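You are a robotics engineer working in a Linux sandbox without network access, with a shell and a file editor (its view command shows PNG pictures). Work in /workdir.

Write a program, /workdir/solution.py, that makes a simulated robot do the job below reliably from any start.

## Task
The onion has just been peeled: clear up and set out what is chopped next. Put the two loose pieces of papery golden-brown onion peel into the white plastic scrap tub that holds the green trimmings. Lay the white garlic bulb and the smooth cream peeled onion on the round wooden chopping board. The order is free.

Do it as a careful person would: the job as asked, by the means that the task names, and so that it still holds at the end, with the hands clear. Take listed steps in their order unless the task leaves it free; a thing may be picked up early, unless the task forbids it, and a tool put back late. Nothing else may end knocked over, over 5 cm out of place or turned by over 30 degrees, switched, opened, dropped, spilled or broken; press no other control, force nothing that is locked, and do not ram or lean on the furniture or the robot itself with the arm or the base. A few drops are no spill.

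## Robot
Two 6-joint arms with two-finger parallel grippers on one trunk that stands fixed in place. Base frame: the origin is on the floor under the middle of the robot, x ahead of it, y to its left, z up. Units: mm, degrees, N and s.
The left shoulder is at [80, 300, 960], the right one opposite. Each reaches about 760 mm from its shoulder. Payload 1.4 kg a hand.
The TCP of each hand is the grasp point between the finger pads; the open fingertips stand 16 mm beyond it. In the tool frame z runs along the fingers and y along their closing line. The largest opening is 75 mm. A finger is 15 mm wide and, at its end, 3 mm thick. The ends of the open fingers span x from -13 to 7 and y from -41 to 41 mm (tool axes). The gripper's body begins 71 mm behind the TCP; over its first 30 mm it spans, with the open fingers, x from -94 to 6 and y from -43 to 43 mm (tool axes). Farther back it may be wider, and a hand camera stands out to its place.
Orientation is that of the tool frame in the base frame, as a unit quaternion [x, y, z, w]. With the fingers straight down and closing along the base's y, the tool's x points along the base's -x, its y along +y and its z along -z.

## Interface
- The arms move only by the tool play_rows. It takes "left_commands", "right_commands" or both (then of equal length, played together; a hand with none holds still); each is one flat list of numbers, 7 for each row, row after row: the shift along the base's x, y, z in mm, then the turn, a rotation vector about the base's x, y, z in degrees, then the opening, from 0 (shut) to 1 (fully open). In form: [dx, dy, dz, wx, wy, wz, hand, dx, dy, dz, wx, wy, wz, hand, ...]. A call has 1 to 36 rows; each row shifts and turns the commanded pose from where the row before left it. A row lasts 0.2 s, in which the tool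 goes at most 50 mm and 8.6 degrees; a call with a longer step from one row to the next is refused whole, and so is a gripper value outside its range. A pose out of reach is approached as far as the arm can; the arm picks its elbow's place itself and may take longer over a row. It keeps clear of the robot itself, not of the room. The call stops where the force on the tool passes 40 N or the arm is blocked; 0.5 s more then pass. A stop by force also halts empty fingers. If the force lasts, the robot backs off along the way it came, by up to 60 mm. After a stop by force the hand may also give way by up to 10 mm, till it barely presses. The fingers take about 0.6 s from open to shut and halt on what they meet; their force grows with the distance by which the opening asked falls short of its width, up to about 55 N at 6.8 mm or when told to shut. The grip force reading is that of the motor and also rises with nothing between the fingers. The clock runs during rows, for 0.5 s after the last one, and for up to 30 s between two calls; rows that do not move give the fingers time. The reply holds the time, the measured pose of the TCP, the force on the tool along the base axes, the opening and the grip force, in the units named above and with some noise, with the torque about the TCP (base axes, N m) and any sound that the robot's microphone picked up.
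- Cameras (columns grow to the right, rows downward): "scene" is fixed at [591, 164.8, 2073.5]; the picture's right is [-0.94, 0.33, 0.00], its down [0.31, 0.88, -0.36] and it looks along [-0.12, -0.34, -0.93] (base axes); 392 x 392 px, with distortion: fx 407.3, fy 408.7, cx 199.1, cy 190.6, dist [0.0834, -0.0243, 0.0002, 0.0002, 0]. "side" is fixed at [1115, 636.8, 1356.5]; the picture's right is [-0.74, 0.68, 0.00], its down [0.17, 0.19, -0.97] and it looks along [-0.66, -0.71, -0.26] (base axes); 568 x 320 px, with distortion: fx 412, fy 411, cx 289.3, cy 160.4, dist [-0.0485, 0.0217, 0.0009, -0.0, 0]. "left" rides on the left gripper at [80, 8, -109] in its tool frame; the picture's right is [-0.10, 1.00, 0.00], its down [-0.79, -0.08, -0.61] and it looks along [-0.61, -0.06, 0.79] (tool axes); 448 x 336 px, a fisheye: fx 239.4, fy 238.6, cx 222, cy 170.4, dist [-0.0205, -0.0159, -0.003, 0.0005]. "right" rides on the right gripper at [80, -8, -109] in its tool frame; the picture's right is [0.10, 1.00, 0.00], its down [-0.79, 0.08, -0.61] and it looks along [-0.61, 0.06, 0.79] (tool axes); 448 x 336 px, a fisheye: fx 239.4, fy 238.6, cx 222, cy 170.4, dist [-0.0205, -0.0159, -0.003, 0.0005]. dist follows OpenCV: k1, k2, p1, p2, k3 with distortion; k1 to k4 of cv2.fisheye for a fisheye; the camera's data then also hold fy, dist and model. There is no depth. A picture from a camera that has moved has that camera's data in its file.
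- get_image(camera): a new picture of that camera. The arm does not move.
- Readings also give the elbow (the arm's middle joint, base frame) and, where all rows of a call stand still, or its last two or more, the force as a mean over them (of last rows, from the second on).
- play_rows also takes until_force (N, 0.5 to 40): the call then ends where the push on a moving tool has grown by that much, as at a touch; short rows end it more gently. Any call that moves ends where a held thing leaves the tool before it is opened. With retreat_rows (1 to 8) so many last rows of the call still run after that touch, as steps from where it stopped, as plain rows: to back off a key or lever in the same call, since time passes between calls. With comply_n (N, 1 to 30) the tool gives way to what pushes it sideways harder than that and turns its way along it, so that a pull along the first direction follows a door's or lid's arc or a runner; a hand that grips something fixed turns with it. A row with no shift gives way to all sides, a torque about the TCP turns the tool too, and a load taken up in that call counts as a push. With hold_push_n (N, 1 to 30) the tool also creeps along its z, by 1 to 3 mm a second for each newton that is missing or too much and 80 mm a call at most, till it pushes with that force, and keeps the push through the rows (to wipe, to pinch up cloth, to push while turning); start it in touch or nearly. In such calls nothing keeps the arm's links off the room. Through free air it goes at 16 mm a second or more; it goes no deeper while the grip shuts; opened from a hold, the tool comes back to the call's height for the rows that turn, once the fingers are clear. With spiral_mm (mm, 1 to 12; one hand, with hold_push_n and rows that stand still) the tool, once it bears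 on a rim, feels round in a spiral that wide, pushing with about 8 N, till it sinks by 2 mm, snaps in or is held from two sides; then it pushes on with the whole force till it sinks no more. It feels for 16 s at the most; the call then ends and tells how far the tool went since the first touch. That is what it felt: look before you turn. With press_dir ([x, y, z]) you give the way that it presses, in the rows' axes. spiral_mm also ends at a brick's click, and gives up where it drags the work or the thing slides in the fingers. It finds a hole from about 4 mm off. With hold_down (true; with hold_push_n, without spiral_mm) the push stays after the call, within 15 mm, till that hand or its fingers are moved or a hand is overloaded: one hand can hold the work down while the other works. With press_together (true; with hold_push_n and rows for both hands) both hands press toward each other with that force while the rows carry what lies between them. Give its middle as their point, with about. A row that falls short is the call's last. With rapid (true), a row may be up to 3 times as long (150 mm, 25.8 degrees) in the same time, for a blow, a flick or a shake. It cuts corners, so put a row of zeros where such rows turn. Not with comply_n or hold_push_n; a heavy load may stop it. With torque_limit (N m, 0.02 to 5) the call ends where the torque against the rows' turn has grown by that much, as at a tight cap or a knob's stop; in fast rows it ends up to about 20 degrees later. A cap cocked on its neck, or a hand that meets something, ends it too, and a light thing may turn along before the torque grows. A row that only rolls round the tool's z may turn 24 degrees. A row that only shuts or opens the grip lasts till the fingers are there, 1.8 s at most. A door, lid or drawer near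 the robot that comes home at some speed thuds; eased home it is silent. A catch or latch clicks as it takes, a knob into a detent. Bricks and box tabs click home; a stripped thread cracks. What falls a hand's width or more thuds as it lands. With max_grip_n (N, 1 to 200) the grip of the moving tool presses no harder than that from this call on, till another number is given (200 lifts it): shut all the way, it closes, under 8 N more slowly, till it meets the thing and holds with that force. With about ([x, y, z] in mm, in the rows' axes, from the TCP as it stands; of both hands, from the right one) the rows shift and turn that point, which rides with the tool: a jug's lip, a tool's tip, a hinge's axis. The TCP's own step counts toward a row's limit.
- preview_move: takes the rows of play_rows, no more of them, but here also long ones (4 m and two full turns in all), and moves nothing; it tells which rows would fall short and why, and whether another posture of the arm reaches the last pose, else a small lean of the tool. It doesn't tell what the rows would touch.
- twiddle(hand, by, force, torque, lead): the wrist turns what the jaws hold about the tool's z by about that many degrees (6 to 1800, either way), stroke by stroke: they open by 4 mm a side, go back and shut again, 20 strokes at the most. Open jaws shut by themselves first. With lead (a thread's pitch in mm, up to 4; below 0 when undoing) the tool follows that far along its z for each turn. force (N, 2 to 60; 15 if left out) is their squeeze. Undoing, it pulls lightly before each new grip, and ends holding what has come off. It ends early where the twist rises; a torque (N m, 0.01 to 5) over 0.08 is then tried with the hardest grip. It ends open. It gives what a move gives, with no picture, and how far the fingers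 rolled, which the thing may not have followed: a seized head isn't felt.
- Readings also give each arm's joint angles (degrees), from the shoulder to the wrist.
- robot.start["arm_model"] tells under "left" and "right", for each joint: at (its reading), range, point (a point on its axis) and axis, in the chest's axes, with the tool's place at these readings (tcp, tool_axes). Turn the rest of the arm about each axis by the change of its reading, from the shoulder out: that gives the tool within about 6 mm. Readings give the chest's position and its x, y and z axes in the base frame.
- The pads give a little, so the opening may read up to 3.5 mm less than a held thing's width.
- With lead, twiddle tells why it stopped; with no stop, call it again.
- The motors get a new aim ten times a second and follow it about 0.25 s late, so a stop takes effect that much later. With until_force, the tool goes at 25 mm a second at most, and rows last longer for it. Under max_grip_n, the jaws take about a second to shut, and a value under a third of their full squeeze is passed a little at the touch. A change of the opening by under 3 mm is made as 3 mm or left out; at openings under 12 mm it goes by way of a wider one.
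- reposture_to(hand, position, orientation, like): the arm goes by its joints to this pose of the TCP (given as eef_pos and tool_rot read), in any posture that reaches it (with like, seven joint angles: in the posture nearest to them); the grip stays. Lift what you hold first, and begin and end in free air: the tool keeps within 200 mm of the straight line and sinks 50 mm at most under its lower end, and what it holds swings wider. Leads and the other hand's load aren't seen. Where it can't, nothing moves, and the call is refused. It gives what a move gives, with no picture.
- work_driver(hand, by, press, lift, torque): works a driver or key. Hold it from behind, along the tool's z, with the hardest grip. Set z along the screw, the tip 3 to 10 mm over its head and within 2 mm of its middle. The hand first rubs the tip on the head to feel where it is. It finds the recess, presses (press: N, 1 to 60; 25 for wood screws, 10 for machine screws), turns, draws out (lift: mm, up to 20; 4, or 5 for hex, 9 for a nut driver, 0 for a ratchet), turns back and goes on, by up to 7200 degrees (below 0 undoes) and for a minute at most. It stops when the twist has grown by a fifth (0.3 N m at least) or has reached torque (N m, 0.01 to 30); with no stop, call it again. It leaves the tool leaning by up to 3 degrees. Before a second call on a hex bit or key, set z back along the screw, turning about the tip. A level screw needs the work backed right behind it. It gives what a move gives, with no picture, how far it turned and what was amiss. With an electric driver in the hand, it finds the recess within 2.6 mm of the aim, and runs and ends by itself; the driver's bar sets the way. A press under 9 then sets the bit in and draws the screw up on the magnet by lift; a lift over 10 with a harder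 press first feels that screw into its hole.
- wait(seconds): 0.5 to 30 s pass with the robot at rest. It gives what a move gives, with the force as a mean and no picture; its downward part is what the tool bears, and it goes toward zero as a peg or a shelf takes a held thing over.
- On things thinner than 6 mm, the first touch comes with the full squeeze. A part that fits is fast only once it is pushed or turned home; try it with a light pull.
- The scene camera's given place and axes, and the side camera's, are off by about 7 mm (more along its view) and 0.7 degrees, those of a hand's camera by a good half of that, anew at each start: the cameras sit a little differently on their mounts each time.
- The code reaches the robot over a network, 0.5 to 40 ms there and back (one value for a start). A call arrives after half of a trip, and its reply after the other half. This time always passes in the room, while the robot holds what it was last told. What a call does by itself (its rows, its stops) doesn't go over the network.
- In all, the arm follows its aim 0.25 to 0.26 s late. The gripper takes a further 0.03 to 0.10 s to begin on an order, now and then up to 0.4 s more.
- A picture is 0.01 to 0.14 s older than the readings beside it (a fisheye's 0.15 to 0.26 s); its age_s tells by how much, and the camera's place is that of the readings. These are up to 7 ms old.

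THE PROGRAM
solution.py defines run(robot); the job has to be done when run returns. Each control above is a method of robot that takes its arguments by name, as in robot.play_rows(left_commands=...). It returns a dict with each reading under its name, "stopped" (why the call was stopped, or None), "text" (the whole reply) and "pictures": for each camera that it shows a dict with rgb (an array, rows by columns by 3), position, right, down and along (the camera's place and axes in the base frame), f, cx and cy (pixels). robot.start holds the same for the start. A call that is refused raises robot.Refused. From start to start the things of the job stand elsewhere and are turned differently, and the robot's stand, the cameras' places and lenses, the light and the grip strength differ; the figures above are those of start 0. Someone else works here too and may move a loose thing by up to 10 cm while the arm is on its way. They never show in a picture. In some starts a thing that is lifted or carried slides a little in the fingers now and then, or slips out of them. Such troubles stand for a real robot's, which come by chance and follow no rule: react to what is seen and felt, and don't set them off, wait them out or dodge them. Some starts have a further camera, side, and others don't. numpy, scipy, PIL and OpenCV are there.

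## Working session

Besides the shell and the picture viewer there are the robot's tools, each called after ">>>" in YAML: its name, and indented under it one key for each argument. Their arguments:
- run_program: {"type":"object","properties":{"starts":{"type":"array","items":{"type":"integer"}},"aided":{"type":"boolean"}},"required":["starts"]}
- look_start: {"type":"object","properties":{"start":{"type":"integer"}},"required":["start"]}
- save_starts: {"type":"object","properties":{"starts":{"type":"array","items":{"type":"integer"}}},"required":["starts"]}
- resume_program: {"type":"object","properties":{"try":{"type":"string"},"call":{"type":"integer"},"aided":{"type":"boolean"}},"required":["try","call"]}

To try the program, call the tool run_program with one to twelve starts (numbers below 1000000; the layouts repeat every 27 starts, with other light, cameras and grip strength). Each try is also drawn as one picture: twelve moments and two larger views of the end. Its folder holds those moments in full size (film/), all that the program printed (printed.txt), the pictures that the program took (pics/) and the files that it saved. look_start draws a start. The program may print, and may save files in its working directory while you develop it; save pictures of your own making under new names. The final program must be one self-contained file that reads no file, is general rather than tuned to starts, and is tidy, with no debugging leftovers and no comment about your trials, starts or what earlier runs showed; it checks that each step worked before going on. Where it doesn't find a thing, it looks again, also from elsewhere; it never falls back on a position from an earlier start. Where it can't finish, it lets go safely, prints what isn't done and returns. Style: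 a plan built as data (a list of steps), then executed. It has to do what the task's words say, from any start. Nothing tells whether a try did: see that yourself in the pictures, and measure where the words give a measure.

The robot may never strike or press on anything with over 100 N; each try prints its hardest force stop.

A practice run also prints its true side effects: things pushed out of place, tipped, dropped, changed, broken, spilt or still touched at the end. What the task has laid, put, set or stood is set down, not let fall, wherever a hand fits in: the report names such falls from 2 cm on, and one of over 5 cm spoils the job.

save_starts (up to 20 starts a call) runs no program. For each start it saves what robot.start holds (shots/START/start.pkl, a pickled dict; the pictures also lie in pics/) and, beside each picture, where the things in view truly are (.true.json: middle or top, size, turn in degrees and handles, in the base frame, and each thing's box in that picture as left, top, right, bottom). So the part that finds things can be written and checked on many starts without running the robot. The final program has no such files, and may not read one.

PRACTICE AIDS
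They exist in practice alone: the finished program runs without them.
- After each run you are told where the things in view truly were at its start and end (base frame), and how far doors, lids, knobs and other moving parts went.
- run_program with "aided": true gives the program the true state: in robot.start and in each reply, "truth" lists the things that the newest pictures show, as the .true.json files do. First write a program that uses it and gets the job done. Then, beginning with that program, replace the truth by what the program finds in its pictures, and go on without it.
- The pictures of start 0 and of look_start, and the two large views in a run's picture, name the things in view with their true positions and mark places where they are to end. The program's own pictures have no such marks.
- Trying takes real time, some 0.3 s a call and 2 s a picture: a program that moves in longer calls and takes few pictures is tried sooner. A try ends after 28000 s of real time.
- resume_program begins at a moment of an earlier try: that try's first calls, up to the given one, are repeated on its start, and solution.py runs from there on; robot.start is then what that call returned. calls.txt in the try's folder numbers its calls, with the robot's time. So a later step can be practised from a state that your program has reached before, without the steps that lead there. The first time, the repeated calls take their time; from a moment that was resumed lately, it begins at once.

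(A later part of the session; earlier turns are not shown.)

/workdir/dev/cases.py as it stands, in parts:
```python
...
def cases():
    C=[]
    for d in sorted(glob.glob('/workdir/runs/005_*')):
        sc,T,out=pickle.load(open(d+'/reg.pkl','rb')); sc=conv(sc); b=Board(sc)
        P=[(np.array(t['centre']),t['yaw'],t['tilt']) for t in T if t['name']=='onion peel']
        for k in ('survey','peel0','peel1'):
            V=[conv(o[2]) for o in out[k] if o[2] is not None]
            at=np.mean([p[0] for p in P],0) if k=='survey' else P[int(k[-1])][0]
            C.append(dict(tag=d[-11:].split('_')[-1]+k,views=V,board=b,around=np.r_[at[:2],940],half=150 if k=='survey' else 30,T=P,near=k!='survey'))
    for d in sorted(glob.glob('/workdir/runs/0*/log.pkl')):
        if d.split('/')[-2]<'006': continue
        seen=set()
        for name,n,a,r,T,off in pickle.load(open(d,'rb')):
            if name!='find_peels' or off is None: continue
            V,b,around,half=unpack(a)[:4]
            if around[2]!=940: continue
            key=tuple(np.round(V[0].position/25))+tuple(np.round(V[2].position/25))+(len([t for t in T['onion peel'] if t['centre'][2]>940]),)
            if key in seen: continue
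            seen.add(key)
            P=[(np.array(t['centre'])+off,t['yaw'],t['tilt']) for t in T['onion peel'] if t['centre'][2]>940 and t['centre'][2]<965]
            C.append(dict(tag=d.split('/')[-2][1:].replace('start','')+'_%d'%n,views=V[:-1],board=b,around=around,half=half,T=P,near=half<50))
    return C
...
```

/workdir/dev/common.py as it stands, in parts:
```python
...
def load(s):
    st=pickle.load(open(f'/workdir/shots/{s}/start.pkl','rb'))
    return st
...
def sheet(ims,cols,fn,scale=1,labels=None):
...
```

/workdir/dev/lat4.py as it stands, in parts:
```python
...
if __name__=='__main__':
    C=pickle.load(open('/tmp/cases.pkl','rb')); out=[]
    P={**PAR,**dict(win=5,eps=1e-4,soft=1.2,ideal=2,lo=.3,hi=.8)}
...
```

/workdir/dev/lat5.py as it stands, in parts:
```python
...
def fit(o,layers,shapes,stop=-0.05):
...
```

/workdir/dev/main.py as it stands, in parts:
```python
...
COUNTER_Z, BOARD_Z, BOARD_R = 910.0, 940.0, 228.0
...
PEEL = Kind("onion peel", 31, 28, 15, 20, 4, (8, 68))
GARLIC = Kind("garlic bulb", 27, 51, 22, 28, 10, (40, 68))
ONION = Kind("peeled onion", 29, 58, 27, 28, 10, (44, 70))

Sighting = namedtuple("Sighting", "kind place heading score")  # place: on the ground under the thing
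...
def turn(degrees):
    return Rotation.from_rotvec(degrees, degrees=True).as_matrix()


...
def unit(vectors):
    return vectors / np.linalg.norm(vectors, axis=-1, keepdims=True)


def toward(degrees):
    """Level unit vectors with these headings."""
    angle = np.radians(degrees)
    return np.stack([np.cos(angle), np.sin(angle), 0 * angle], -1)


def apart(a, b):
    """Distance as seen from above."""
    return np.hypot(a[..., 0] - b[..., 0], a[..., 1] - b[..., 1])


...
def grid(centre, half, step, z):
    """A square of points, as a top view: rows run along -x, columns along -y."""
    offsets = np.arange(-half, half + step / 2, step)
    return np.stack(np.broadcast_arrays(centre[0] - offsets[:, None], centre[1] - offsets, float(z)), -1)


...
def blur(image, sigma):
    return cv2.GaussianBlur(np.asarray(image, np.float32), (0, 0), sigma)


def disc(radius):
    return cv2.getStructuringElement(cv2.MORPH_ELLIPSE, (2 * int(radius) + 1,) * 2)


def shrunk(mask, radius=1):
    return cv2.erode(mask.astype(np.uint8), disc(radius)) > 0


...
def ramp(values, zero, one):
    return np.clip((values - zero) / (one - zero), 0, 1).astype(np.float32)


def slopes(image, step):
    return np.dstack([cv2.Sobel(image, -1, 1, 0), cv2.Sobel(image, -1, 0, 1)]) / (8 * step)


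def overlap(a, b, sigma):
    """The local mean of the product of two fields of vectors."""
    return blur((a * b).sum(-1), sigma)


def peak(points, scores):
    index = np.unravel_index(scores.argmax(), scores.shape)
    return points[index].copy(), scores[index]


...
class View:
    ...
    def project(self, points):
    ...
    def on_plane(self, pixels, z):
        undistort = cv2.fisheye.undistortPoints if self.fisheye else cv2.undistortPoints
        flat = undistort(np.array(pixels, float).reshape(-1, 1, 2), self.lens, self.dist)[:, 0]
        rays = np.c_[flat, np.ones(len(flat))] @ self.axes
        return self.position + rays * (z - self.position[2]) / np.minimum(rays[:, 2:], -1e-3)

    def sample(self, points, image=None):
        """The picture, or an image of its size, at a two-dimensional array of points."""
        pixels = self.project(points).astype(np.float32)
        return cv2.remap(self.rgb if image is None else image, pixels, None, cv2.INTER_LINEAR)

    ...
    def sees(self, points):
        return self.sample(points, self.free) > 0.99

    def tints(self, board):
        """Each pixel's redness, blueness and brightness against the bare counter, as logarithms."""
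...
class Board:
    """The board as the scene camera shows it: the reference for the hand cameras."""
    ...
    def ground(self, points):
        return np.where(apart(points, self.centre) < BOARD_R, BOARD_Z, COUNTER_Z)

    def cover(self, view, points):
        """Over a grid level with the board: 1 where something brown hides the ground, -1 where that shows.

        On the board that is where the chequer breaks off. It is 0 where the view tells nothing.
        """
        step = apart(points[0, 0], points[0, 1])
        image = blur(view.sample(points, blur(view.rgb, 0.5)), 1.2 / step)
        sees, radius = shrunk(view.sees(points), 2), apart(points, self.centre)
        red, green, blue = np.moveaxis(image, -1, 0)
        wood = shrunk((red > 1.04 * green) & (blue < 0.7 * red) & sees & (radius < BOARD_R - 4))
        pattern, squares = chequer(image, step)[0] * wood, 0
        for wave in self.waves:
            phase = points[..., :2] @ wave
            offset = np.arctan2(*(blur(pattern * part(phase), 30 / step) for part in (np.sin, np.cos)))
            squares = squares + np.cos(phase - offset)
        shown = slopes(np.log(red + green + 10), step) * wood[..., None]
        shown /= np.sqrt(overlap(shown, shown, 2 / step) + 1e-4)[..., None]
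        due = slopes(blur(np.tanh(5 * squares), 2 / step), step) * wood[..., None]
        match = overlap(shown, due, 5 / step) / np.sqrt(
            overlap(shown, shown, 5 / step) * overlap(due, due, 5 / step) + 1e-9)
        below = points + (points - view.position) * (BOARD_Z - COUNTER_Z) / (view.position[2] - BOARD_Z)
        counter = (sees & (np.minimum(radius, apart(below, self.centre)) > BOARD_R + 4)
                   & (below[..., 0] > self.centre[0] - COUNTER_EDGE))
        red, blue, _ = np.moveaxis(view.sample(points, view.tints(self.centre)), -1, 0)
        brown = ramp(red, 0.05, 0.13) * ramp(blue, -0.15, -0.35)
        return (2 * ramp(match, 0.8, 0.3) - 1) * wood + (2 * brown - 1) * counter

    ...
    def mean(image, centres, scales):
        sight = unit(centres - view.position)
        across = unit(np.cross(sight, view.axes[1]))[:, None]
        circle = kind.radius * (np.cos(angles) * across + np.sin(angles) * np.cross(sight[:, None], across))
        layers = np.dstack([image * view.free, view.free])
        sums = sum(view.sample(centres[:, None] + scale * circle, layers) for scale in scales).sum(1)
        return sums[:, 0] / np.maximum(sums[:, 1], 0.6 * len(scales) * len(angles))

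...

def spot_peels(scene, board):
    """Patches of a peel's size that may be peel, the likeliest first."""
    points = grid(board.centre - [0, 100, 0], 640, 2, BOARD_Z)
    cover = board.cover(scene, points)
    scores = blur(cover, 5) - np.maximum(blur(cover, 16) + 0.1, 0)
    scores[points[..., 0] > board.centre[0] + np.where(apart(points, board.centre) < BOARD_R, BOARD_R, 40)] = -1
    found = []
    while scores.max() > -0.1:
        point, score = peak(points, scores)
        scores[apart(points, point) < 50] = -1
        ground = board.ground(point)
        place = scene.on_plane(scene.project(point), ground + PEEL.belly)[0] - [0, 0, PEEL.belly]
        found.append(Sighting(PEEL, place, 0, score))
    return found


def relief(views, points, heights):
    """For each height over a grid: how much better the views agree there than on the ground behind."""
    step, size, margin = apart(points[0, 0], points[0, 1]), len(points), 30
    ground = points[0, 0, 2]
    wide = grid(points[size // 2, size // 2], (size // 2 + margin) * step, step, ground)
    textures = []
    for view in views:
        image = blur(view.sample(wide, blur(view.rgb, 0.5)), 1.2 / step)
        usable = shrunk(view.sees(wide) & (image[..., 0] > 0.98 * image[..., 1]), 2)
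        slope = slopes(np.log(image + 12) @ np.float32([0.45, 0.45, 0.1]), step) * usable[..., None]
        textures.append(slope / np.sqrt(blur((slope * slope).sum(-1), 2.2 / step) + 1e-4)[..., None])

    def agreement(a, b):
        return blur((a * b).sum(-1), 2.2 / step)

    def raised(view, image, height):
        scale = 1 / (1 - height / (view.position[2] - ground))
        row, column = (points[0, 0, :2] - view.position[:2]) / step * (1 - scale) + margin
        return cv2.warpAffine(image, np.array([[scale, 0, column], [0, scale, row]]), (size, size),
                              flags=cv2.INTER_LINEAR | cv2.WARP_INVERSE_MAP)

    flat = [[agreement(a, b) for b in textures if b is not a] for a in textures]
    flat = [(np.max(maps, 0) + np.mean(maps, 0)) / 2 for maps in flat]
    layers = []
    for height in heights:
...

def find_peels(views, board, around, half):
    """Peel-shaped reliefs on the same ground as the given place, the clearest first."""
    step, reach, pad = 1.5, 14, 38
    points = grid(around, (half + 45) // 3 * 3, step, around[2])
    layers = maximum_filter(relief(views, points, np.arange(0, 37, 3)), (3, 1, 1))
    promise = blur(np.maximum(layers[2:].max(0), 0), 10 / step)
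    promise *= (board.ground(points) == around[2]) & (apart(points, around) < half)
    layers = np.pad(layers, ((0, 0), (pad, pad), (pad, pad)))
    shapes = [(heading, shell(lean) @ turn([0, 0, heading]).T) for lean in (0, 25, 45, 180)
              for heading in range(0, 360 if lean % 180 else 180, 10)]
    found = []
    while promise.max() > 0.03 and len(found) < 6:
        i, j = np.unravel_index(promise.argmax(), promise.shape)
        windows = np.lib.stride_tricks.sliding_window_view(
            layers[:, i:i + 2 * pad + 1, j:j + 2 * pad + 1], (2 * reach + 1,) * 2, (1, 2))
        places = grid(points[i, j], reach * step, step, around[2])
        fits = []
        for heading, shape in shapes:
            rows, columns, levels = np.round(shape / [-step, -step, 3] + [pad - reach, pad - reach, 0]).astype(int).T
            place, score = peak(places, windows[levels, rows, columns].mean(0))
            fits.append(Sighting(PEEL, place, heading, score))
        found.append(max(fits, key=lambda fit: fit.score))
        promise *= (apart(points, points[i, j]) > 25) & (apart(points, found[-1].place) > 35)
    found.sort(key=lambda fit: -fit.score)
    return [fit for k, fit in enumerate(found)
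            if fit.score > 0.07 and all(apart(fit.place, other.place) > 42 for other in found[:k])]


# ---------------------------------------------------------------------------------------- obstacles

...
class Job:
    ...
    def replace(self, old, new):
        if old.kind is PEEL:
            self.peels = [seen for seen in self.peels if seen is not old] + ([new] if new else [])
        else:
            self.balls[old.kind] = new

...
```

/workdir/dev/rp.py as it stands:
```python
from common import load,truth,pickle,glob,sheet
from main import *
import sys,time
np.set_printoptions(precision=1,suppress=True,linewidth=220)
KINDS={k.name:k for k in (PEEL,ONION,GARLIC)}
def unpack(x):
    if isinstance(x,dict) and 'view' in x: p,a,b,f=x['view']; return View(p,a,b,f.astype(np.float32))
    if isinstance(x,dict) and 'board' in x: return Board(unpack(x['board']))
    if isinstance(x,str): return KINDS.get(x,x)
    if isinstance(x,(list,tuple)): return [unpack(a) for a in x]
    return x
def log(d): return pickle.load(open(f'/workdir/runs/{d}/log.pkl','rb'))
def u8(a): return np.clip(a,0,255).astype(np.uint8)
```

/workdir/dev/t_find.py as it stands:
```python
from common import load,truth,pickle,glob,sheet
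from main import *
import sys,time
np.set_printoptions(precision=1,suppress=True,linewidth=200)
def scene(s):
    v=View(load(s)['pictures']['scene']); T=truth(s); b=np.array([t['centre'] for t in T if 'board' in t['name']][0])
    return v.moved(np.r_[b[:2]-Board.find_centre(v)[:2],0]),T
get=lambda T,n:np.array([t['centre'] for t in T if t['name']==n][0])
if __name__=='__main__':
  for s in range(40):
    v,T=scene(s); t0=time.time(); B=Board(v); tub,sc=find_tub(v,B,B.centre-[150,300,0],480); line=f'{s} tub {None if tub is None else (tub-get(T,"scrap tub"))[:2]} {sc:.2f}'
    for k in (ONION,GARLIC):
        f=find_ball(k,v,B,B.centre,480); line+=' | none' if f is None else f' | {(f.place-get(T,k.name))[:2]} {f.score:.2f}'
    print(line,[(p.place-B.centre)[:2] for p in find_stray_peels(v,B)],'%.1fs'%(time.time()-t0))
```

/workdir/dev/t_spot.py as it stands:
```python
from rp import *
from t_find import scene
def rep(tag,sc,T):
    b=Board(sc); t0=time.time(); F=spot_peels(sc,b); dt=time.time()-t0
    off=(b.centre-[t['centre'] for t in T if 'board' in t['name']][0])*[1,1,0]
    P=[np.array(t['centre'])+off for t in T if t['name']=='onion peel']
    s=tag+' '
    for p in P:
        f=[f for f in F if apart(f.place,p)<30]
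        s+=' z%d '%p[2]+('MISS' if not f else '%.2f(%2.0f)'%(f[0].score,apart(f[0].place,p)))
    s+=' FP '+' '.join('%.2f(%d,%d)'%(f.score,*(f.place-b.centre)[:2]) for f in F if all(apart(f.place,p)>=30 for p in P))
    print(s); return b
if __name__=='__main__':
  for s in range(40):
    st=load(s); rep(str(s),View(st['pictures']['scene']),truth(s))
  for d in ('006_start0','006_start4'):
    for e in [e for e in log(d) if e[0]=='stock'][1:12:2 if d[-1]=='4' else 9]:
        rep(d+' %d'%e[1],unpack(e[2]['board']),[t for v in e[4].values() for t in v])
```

```bash
cd /workdir/dev && sed -i 's/while scores.max() > -0.1:/while scores.max() > 0.2:/' main.py && cat > t_cnt.py <<'EOF'
from rp import *
L=log('006_start4'); ims=[];lab=[]
for e in L:
    if e[0]=='find_peels' and e[2][2][2]==910 and len(ims)<40:
        V,b,around,half=unpack(e[2])
        P=[np.array(t['centre'])+e[5] for t in e[4]['onion peel'] if t['centre'][2]<930]
        if min(apart(p,around) for p in P)>60 or (lab and abs(e[1]-last)<60): continue
        last=e[1]; print(e[1],around,half,[(t['centre'],t['yaw'],t['tilt']) for t in e[4]['onion peel']])
        for v in (V[1],V[3]):
            pts=grid(v.on_plane(v.project(P[-1]),940)[0],75,1,940); t=v.sample(pts,v.tints(b.centre))
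            ims+=[u8(v.sample(pts)),u8(np.dstack([128+127*b.cover(v,pts)]*3)),u8(np.dstack([t[...,0]*800]*3)),u8(np.dstack([-t[...,1]*300]*3))]; lab+=[e[1],'','red*800','-blue*300']
sheet(ims,8,'/tmp/a.png',1.1,lab)
EOF
python3 t_cnt.py
```

```text
68 [478.1  19.6 910. ] 150 [([473.0, 227.0, 950.0], 38.0, 36), ([427.0, 23.0, 919.0], 3.0, 37)]
199 [478.1  20.  910. ] 150 [([457.0, 68.0, 920.0], 18.0, 36), ([438.0, -29.0, 919.0], 46.0, 37)]
270 [451.1  50.1 910. ] 150 [([454.0, 62.0, 920.0], 44.0, 36), ([437.0, -19.0, 919.0], 77.0, 37)]
371 [450.9  50.4 910. ] 150 [([454.0, 62.0, 920.0], 44.0, 36), ([437.0, -19.0, 919.0], 77.0, 37)]
463 [450.7  50.4 910. ] 150 [([454.0, 62.0, 920.0], 44.0, 36), ([437.0, -19.0, 919.0], 77.0, 37)]
```

View /tmp/a.png

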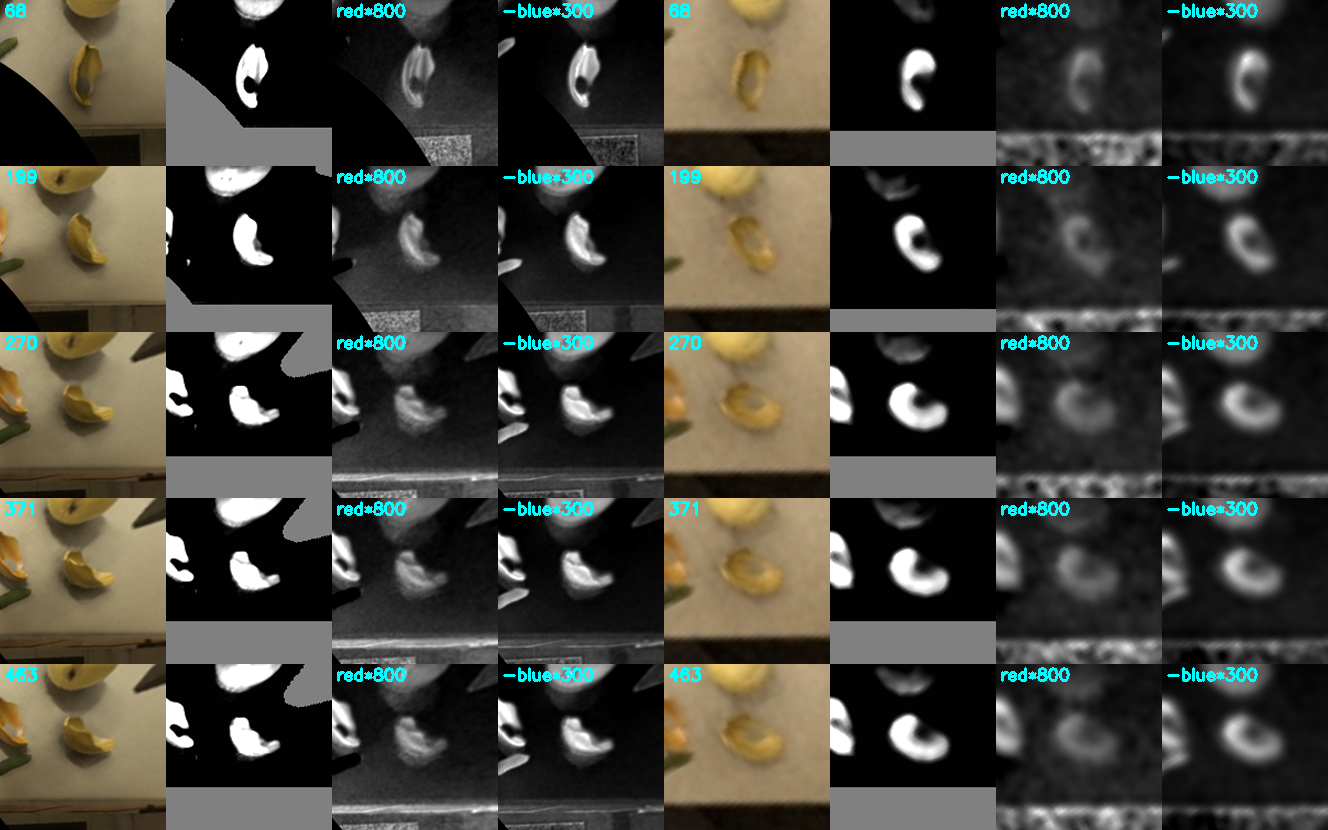

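```bash
cd /workdir/dev && cp main.py main_v1.py && python3 - <<'EOF'
s=open('main.py').read()
def rep(a,b,n=1):
    global s
    assert s.count(a)==n,(a,s.count(a)); s=s.replace(a,b)
def between(a,b,new):
    global s
    i=s.index(a); j=s.index(b,i) if b else len(s); s=s[:i]+new+s[j:]
rep('''        brown = ramp(red, 0.05, 0.13) * ramp(blue, -0.15, -0.35)
''','''        brown = ramp(red, 0.05, 0.11) * ramp(blue, -0.15, -0.35) * counter
        brown = cv2.erode(cv2.dilate(brown, disc(12 / step)), disc(9 / step))
''')
between('def spot_peels','# ---------------------------------------------------------------------------------------- obstacles','''def spot_peels(scene, board):
    """Patches of a peel's size that may be peel, the likeliest first."""
    points = grid(board.centre - [0, 100, 0], 640, 2, BOARD_Z)
    cover = board.cover(scene, points)
    scores = blur(cover, 5) - np.maximum(blur(cover, 16) + 0.1, 0)
    scores *= (apart(points, board.centre) < BOARD_R) | (points[..., 0] < board.centre[0] - 20)
    found = []
    while scores.max() > 0.3:
        point, score = peak(points, scores)
        scores[apart(points, point) < 50] = 0
        place = scene.on_plane(scene.project(point), board.ground(point) + PEEL.belly)[0]
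        found.append(Sighting(PEEL, place - [0, 0, PEEL.belly], 0, score))
    return found


def relief(views, board, points, heights):
    """For each height over a grid level with the board: how much speaks for a peel's surface there.

    The views agree on it better than on the board behind it, and it hides the ground from all of them.
    """
    step, size, margin = apart(points[0, 0], points[0, 1]), len(points), 40
    wide = grid(points[size // 2, size // 2], (size // 2 + margin) * step, step, BOARD_Z)
    textures = []
    for view in views:
        image = blur(view.sample(wide, blur(view.rgb, 0.5)), 1.2 / step)
        usable = shrunk(view.sees(wide) & (image[..., 0] > 0.98 * image[..., 1]), 2)
        slope = slopes(np.log(image + 12) @ np.float32([0.45, 0.45, 0.1]), step) * usable[..., None]
        textures.append(slope / np.sqrt(overlap(slope, slope, 2.2 / step) + 1e-4)[..., None])
    flat = [[overlap(a, b, 2.2 / step) for b in textures if b is not a] for a in textures]
    flat = [(np.max(maps, 0) + np.mean(maps, 0)) / 2 * (board.ground(wide) == BOARD_Z) for maps in flat]
    covers = [board.cover(view, wide) for view in views]

    def raised(images, height):
        for view, image in zip(views, images):
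            scale = 1 / (1 - (height - BOARD_Z) / (view.position[2] - BOARD_Z))
            row, column = (points[0, 0, :2] - view.position[:2]) / step * (1 - scale) + margin
            yield cv2.warpAffine(image, np.array([[scale, 0, column], [0, scale, row]]), (size, size),
                                 flags=cv2.INTER_LINEAR | cv2.WARP_INVERSE_MAP)

    agreement = [np.mean([overlap(*pair, 2.2 / step) for pair in itertools.combinations(raised(textures, z), 2)], 0)
                 - sum(raised(flat, z)) / len(views) for z in heights]
    return maximum_filter(agreement, (3, 1, 1)) + [0.4 * sum(raised(covers, z)) / len(views) for z in heights]


def shell(roll, pitch):
    """Points of a peel, half an ellipsoid, that lies on the ground turned by these angles."""
    around, below = np.meshgrid(np.arange(0, 360, 10), np.radians([0, 5, 14, 28, 42, 56]))
    points = toward(around) * np.cos(below)[..., None] - np.sin(below)[..., None] * [0, 0, 1]
    points = (points.reshape(-1, 3) * (28.5, 18.5, 16.5)) @ turn([roll, 0, 0]).T @ turn([0, pitch, 0]).T
    return points - [*(points.max(0) + points.min(0))[:2] / 2, points[:, 2].min() - (1 if roll else 3)]


def find_peels(views, board, around, half):
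    """Peel-shaped reliefs near the given place, the clearest first."""
    step, reach, pad = 1.5, 12, 36
    points = grid(around, (half + 45) // 3 * 3, step, BOARD_Z)
    layers = relief(views, board, points, np.arange(COUNTER_Z, BOARD_Z + 43, 3))
    points[..., 2] = board.ground(points)
    promise = np.where(points[..., 2] == BOARD_Z, *(blur(layers[k:k + 7].mean(0), 9 / step) for k in (12, 2)))
    promise[apart(points, around) > half] = -1
    layers = np.pad(layers, ((0, 0), (pad, pad), (pad, pad)))
    shapes = [(heading, shell(roll, pitch) @ turn([0, 0, heading]).T)
              for roll, pitch in ((0, 0), (20, 0), (40, 0), (40, 15), (40, -15), (180, 0))
              for heading in range(0, 360 if roll % 180 else 180, 10)]
    found = []
    while promise.max() > 0 and len(found) < 6:
        i, j = np.unravel_index(promise.argmax(), promise.shape)
        windows = np.lib.stride_tricks.sliding_window_view(
            layers[:, i:i + 2 * pad + 1, j:j + 2 * pad + 1], (2 * reach + 1,) * 2, (1, 2))
        places = grid(points[i, j], reach * step, step, points[i, j, 2])
        corner = pad - reach, pad - reach, (points[i, j, 2] - COUNTER_Z) / 3
        fits = []
        for heading, shape in shapes:
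            rows, columns, levels = np.round(shape / [-step, -step, 3] + corner).astype(int).T
            place, score = peak(places, windows[levels, rows, columns].mean(0))
            fits.append(Sighting(PEEL, place, heading, score))
        found.append(max(fits, key=lambda fit: fit.score))
        promise[(apart(points, points[i, j]) < 25) | (apart(points, found[-1].place) < 35)] = -1
    found.sort(key=lambda fit: -fit.score)
    return [fit for k, fit in enumerate(found)
            if fit.score > 0.18 and all(apart(fit.place, other.place) > 42 for other in found[:k])]


''')
open('main.py','w').write(s)
EOF
cat > t_p7.py <<'EOF'
from cases import *
import main
src=open('main.py').read().replace('fit.score > 0.18','fit.score > 0.0'); exec(src[src.index('def find_peels'):src.index('# '+'-'*88+' obstacles')])
def hide(V,b,T,off):
    for n,k in (('peeled onion',ONION),('garlic bulb',GARLIC)):
        if n in T:
            c=np.array(T[n][0]['centre'])+off
            for v in V: v.hide(c+(k.radius+4)*unit(np.array([p for p in itertools.product((-1,0,1),repeat=3) if any(p)],float)))
E={};FP=[]
def score(tag,found,P,around,half,near):
    for c,yaw,t in P:
        if apart(c,around)>half-(0 if near else 30): continue
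        f=[f for f in found if apart(f.place,c)<25]
        if not f: print('   missed',tag,t,c,apart(c,around)); continue
        f=f[0]; e=(turn([0,0,-yaw])@(f.place-c))[:2]
        E.setdefault((c[2]<935,near,t>0),[]).append([*e,(f.heading-yaw+90)%180-90,100*f.score])
    FP.extend((round(100*float(f.score)),tag,tuple(f.place.astype(int).tolist())) for f in found if all(apart(f.place,c)>25 for c,_,_ in P))
if __name__=='__main__':
  t0=time.time()
  for c in pickle.load(open('/tmp/cases.pkl','rb'))[:36]:
    b=Board(c['board'].scene); score(c['tag'],find_peels(c['views']+[b.scene],b,c['around'],c['half']),c['T'],c['around'],c['half'],c['near'])
  for d in sorted(glob.glob('/workdir/runs/0*/log.pkl')):
    if d.split('/')[-2]<'006': continue
    seen=set()
    for name,n,a,r,T,off in pickle.load(open(d,'rb')):
        if name!='find_peels' or off is None: continue
        V,b,around,half=unpack(a)[:4]
        key=tuple(np.round(V[0].position/25))+tuple(np.round(V[2].position/25))+tuple(t['yaw']//10 for t in T['onion peel'])
        if key in seen: continue
        seen.add(key); hide(V,b,T,off)
        P=[(np.array(t['centre'])+off,t['yaw'],t['tilt']) for t in T['onion peel']]
        score(d.split('/')[-2]+'_%d'%n,find_peels(V,b,around,half),P,around,half,half<50)
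  for k in sorted(E):
    a=np.array(E[k]); print('counter' if k[0] else 'board  ','near' if k[1] else 'surv','tilted' if k[2] else 'level ',len(a),'mean',a.mean(0),'sd',a.std(0),'low',np.sort(a[:,3])[:3])
  print('FP',sorted(FP)[::-1][:8],time.time()-t0)
EOF
python3 t_p7.py; python3 t_spot.py | cut -c1-150 | awk '{print}' | tail -46
```

```text
board   surv level  13 mean [-0.4 -0.8 -1.  56.5] sd [ 2.8  1.7 22.3  5.2] low [46.7 47.9 50.7]
board   surv tilted 19 mean [-1.6 -1.2 -1.6 41.1] sd [1.8 2.5 6.3 8.6] low [17.9 29.4 30.6]
board   near level  14 mean [ 0.5 -0.7  0.5 57.4] sd [ 1.9  1.9 12.3  5. ] low [45.3 52.1 53.6]
board   near tilted 19 mean [-0.8 -1.5 -4.3 43.2] sd [2.5 2.6 6.5 7.3] low [32.2 32.5 34. ]
counter surv tilted 7 mean [ 2.1 -3.6 -8.4 87.9] sd [1.6 2.5 3.8 8.1] low [75.  78.4 85.9]
FP [(56, '006_start4_337', (435, 194, 910)), (55, '006_start4_242', (422, 228, 910)), (54, 'start4survey', (512, 30, 910)), (52, '006_start4_429', (459, 158, 910)), (50, '006_start4_92', (463, 109, 910)), (50, '006_start4_78', (463, 111, 910)), (49, '006_start4_78', (509, 84, 910)), (48, '006_start4_85', (497, 100, 910))] 50.54533004760742
1  z950 0.90(11) z951 0.83( 2) FP 0.33(-19,16)
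2  z950 0.57(22) z951 0.88( 9) FP 0.44(11,-101) 0.35(-189,12) 0.31(-183,-115)
3  z950 0.89( 5) z951 0.87( 0) FP 0.46(8,-101)
4  z950 0.70(14) z951 0.74(14) FP 0.49(9,-103) 0.42(-207,28)
5  z950 0.85(14) z951 0.92(11) FP 0.42(3,-105) 0.38(-165,-133)
6  z950 0.84( 5) z951 0.86( 8) FP 0.42(9,-99)
7  z950 0.79( 7) z951 0.89( 1) FP 0.57(80,-201) 0.49(9,-106) 0.46(33,-215)
8  z950 0.52(20) z951 0.83(26) FP 0.74(-197,-29) 0.42(-124,53) 0.33(-197,65)
9  z950 0.81(15) z951 0.92(13) FP 0.39(4,-102) 0.33(-208,5)
10  z950 0.59(22) z951 0.85(16) FP 0.49(10,-101)
11  z950 0.67( 4) z951 0.90(12) FP 0.33(-48,21) 0.32(21,-98)
12  z950 0.87( 3) z951 0.88(18) FP 0.60(79,-192) 0.59(24,-214) 0.33(14,-101)
13  z950 0.82(12) z951 0.80( 6) FP 0.50(12,-102)
14  z950 0.87( 5) z951 0.82( 6) FP 0.36(-209,9)
15  z950 0.84( 3) z951 0.88( 5) FP 0.42(8,-104) 0.34(-193,-60)
16  z950 0.94( 8) z951 0.76(20) FP 0.59(106,-188) 0.52(22,-216) 0.48(-202,48) 0.33(10,-103)
17  z950 0.83(12) z951 0.94(10) FP 0.47(4,-103) 0.43(-192,-101)
18  z950 0.85(21) z951 0.56(21) FP 0.89(9,-111)
19  z950 0.86( 4) z951 0.87(13) FP 0.47(8,-99) 0.42(-156,-105)
20  z950 0.83( 4) z951 0.87(12) FP 0.43(24,-96)
21  z950 0.94( 8) z951 0.89(17) FP 0.52(-191,16) 0.33(6,-104)
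22  z950 0.88( 6) z951 0.80(18) FP 0.41(-72,-175) 0.39(8,-100)
23  z950 0.85( 3) z951 0.90( 1) FP 0.43(7,-102)
24  z950 0.97( 6) z951 0.86( 5) FP 0.39(9,-99) 0.38(-47,20)
25  z950 0.76( 7) z951 0.84(10) FP 0.55(9,-101) 0.47(-165,-117)
26  z950 0.84(15) z951 0.80(14) FP 0.40(8,-109) 0.36(79,-206) 0.35(-163,-147) 0.34(-44,16)
27  z950 0.70(17) z951 0.90(13) FP 0.51(16,-102)
28  z950 0.82( 6) z951 0.84( 5) FP 0.38(6,-106)
29  z950 0.37(19) z951 0.86( 8) FP 0.42(8,-102)
30  z950 0.88( 6) z951 0.93( 4) FP 0.44(10,-102)
31  z950 0.75( 9) z951 0.75(15) FP 0.41(-193,0)
32  z950 0.79(13) z951 0.96(12) FP 0.42(-3,-118) 0.31(83,-202)
33  z950 0.86( 5) z951 0.93(10) FP 0.51(10,-101)
34  z950 0.54(14) z951 0.88( 1) FP 0.40(11,-103)
35  z950 0.41(14) z951 0.90(21) FP 0.69(-200,20) 0.61(-206,-36) 0.44(-135,0) 0.43(-178,-96) 0.40(-127,-62) 0.40(5,-106)
36  z950 0.85(14) z951 0.92( 7) FP 0.45(11,-101) 0.39(-199,-20)
37  z950 0.67(20) z951 0.82(19) FP 0.45(9,-101)
38  z950 0.37(15) z951 0.87(11) FP 0.42(-45,20)
39  z950 0.90( 9) z951 0.88(18) FP 0.50(78,-200) 0.46(9,-103) 0.39(29,-212)
006_start0 48  z950 0.78(18) z928 0.96( 7) FP 0.41(7,-103)
006_start4 38  z950 0.67(13) z919 0.68(15) FP 0.36(13,-99)
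006_start4 164  z920 0.86( 5) z919 0.74(12) FP 0.33(11,-101)
006_start4 263  z920 0.88( 8) z919 0.84( 7) FP 0.38(9,-105)
006_start4 364  z920 0.87( 9) z919 0.82( 8) FP 0.48(11,-101)
006_start4 456  z920 0.88( 8) z919 0.81(11) FP 0.48(11,-103)
006_start4 550  z920 0.88( 9) z919 0.82( 8) FP 0.52(9,-103)
```

```bash
cd /workdir/dev && python3 - <<'EOF'
s=open('main.py').read()
a='''    points[..., 2] = board.ground(points)
    promise'''
assert a in s
s=s.replace(a,'''    layers[:10, apart(points, board.centre) < BOARD_R + 10] = -0.4
    layers[10:13, np.abs(apart(points, board.centre) - BOARD_R) < 10] = 0
'''+a)
open('main.py','w').write(s)
EOF
python3 t_p7.py
```

```text
board   surv level  13 mean [-0.4 -0.8 -1.  56.5] sd [ 2.8  1.7 22.3  5.2] low [46.7 47.9 50.7]
board   surv tilted 19 mean [-1.6 -1.2 -1.6 41.1] sd [1.8 2.5 6.3 8.6] low [17.9 29.4 30.6]
board   near level  14 mean [ 0.5 -0.7  0.5 57.4] sd [ 1.9  1.9 12.3  5. ] low [45.3 52.1 53.6]
board   near tilted 19 mean [-0.8 -1.5 -4.3 43.2] sd [2.5 2.6 6.5 7.3] low [32.2 32.5 34. ]
counter surv tilted 7 mean [ 2.1 -3.6 -8.4 87.9] sd [1.6 2.5 3.8 8.1] low [75.  78.4 85.9]
FP [(54, 'start4survey', (512, 30, 910)), (46, 'start0survey', (453, -203, 910)), (42, '006_start4_371', (363, 6, 910)), (41, '006_start4_242', (386, 252, 910)), (41, '006_start4_220', (365, 6, 910)), (37, 'start12survey', (506, -100, 910)), (36, '006_start4_371', (363, -47, 910)), (34, 'start18survey', (502, 44, 910))] 48.736899852752686
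```

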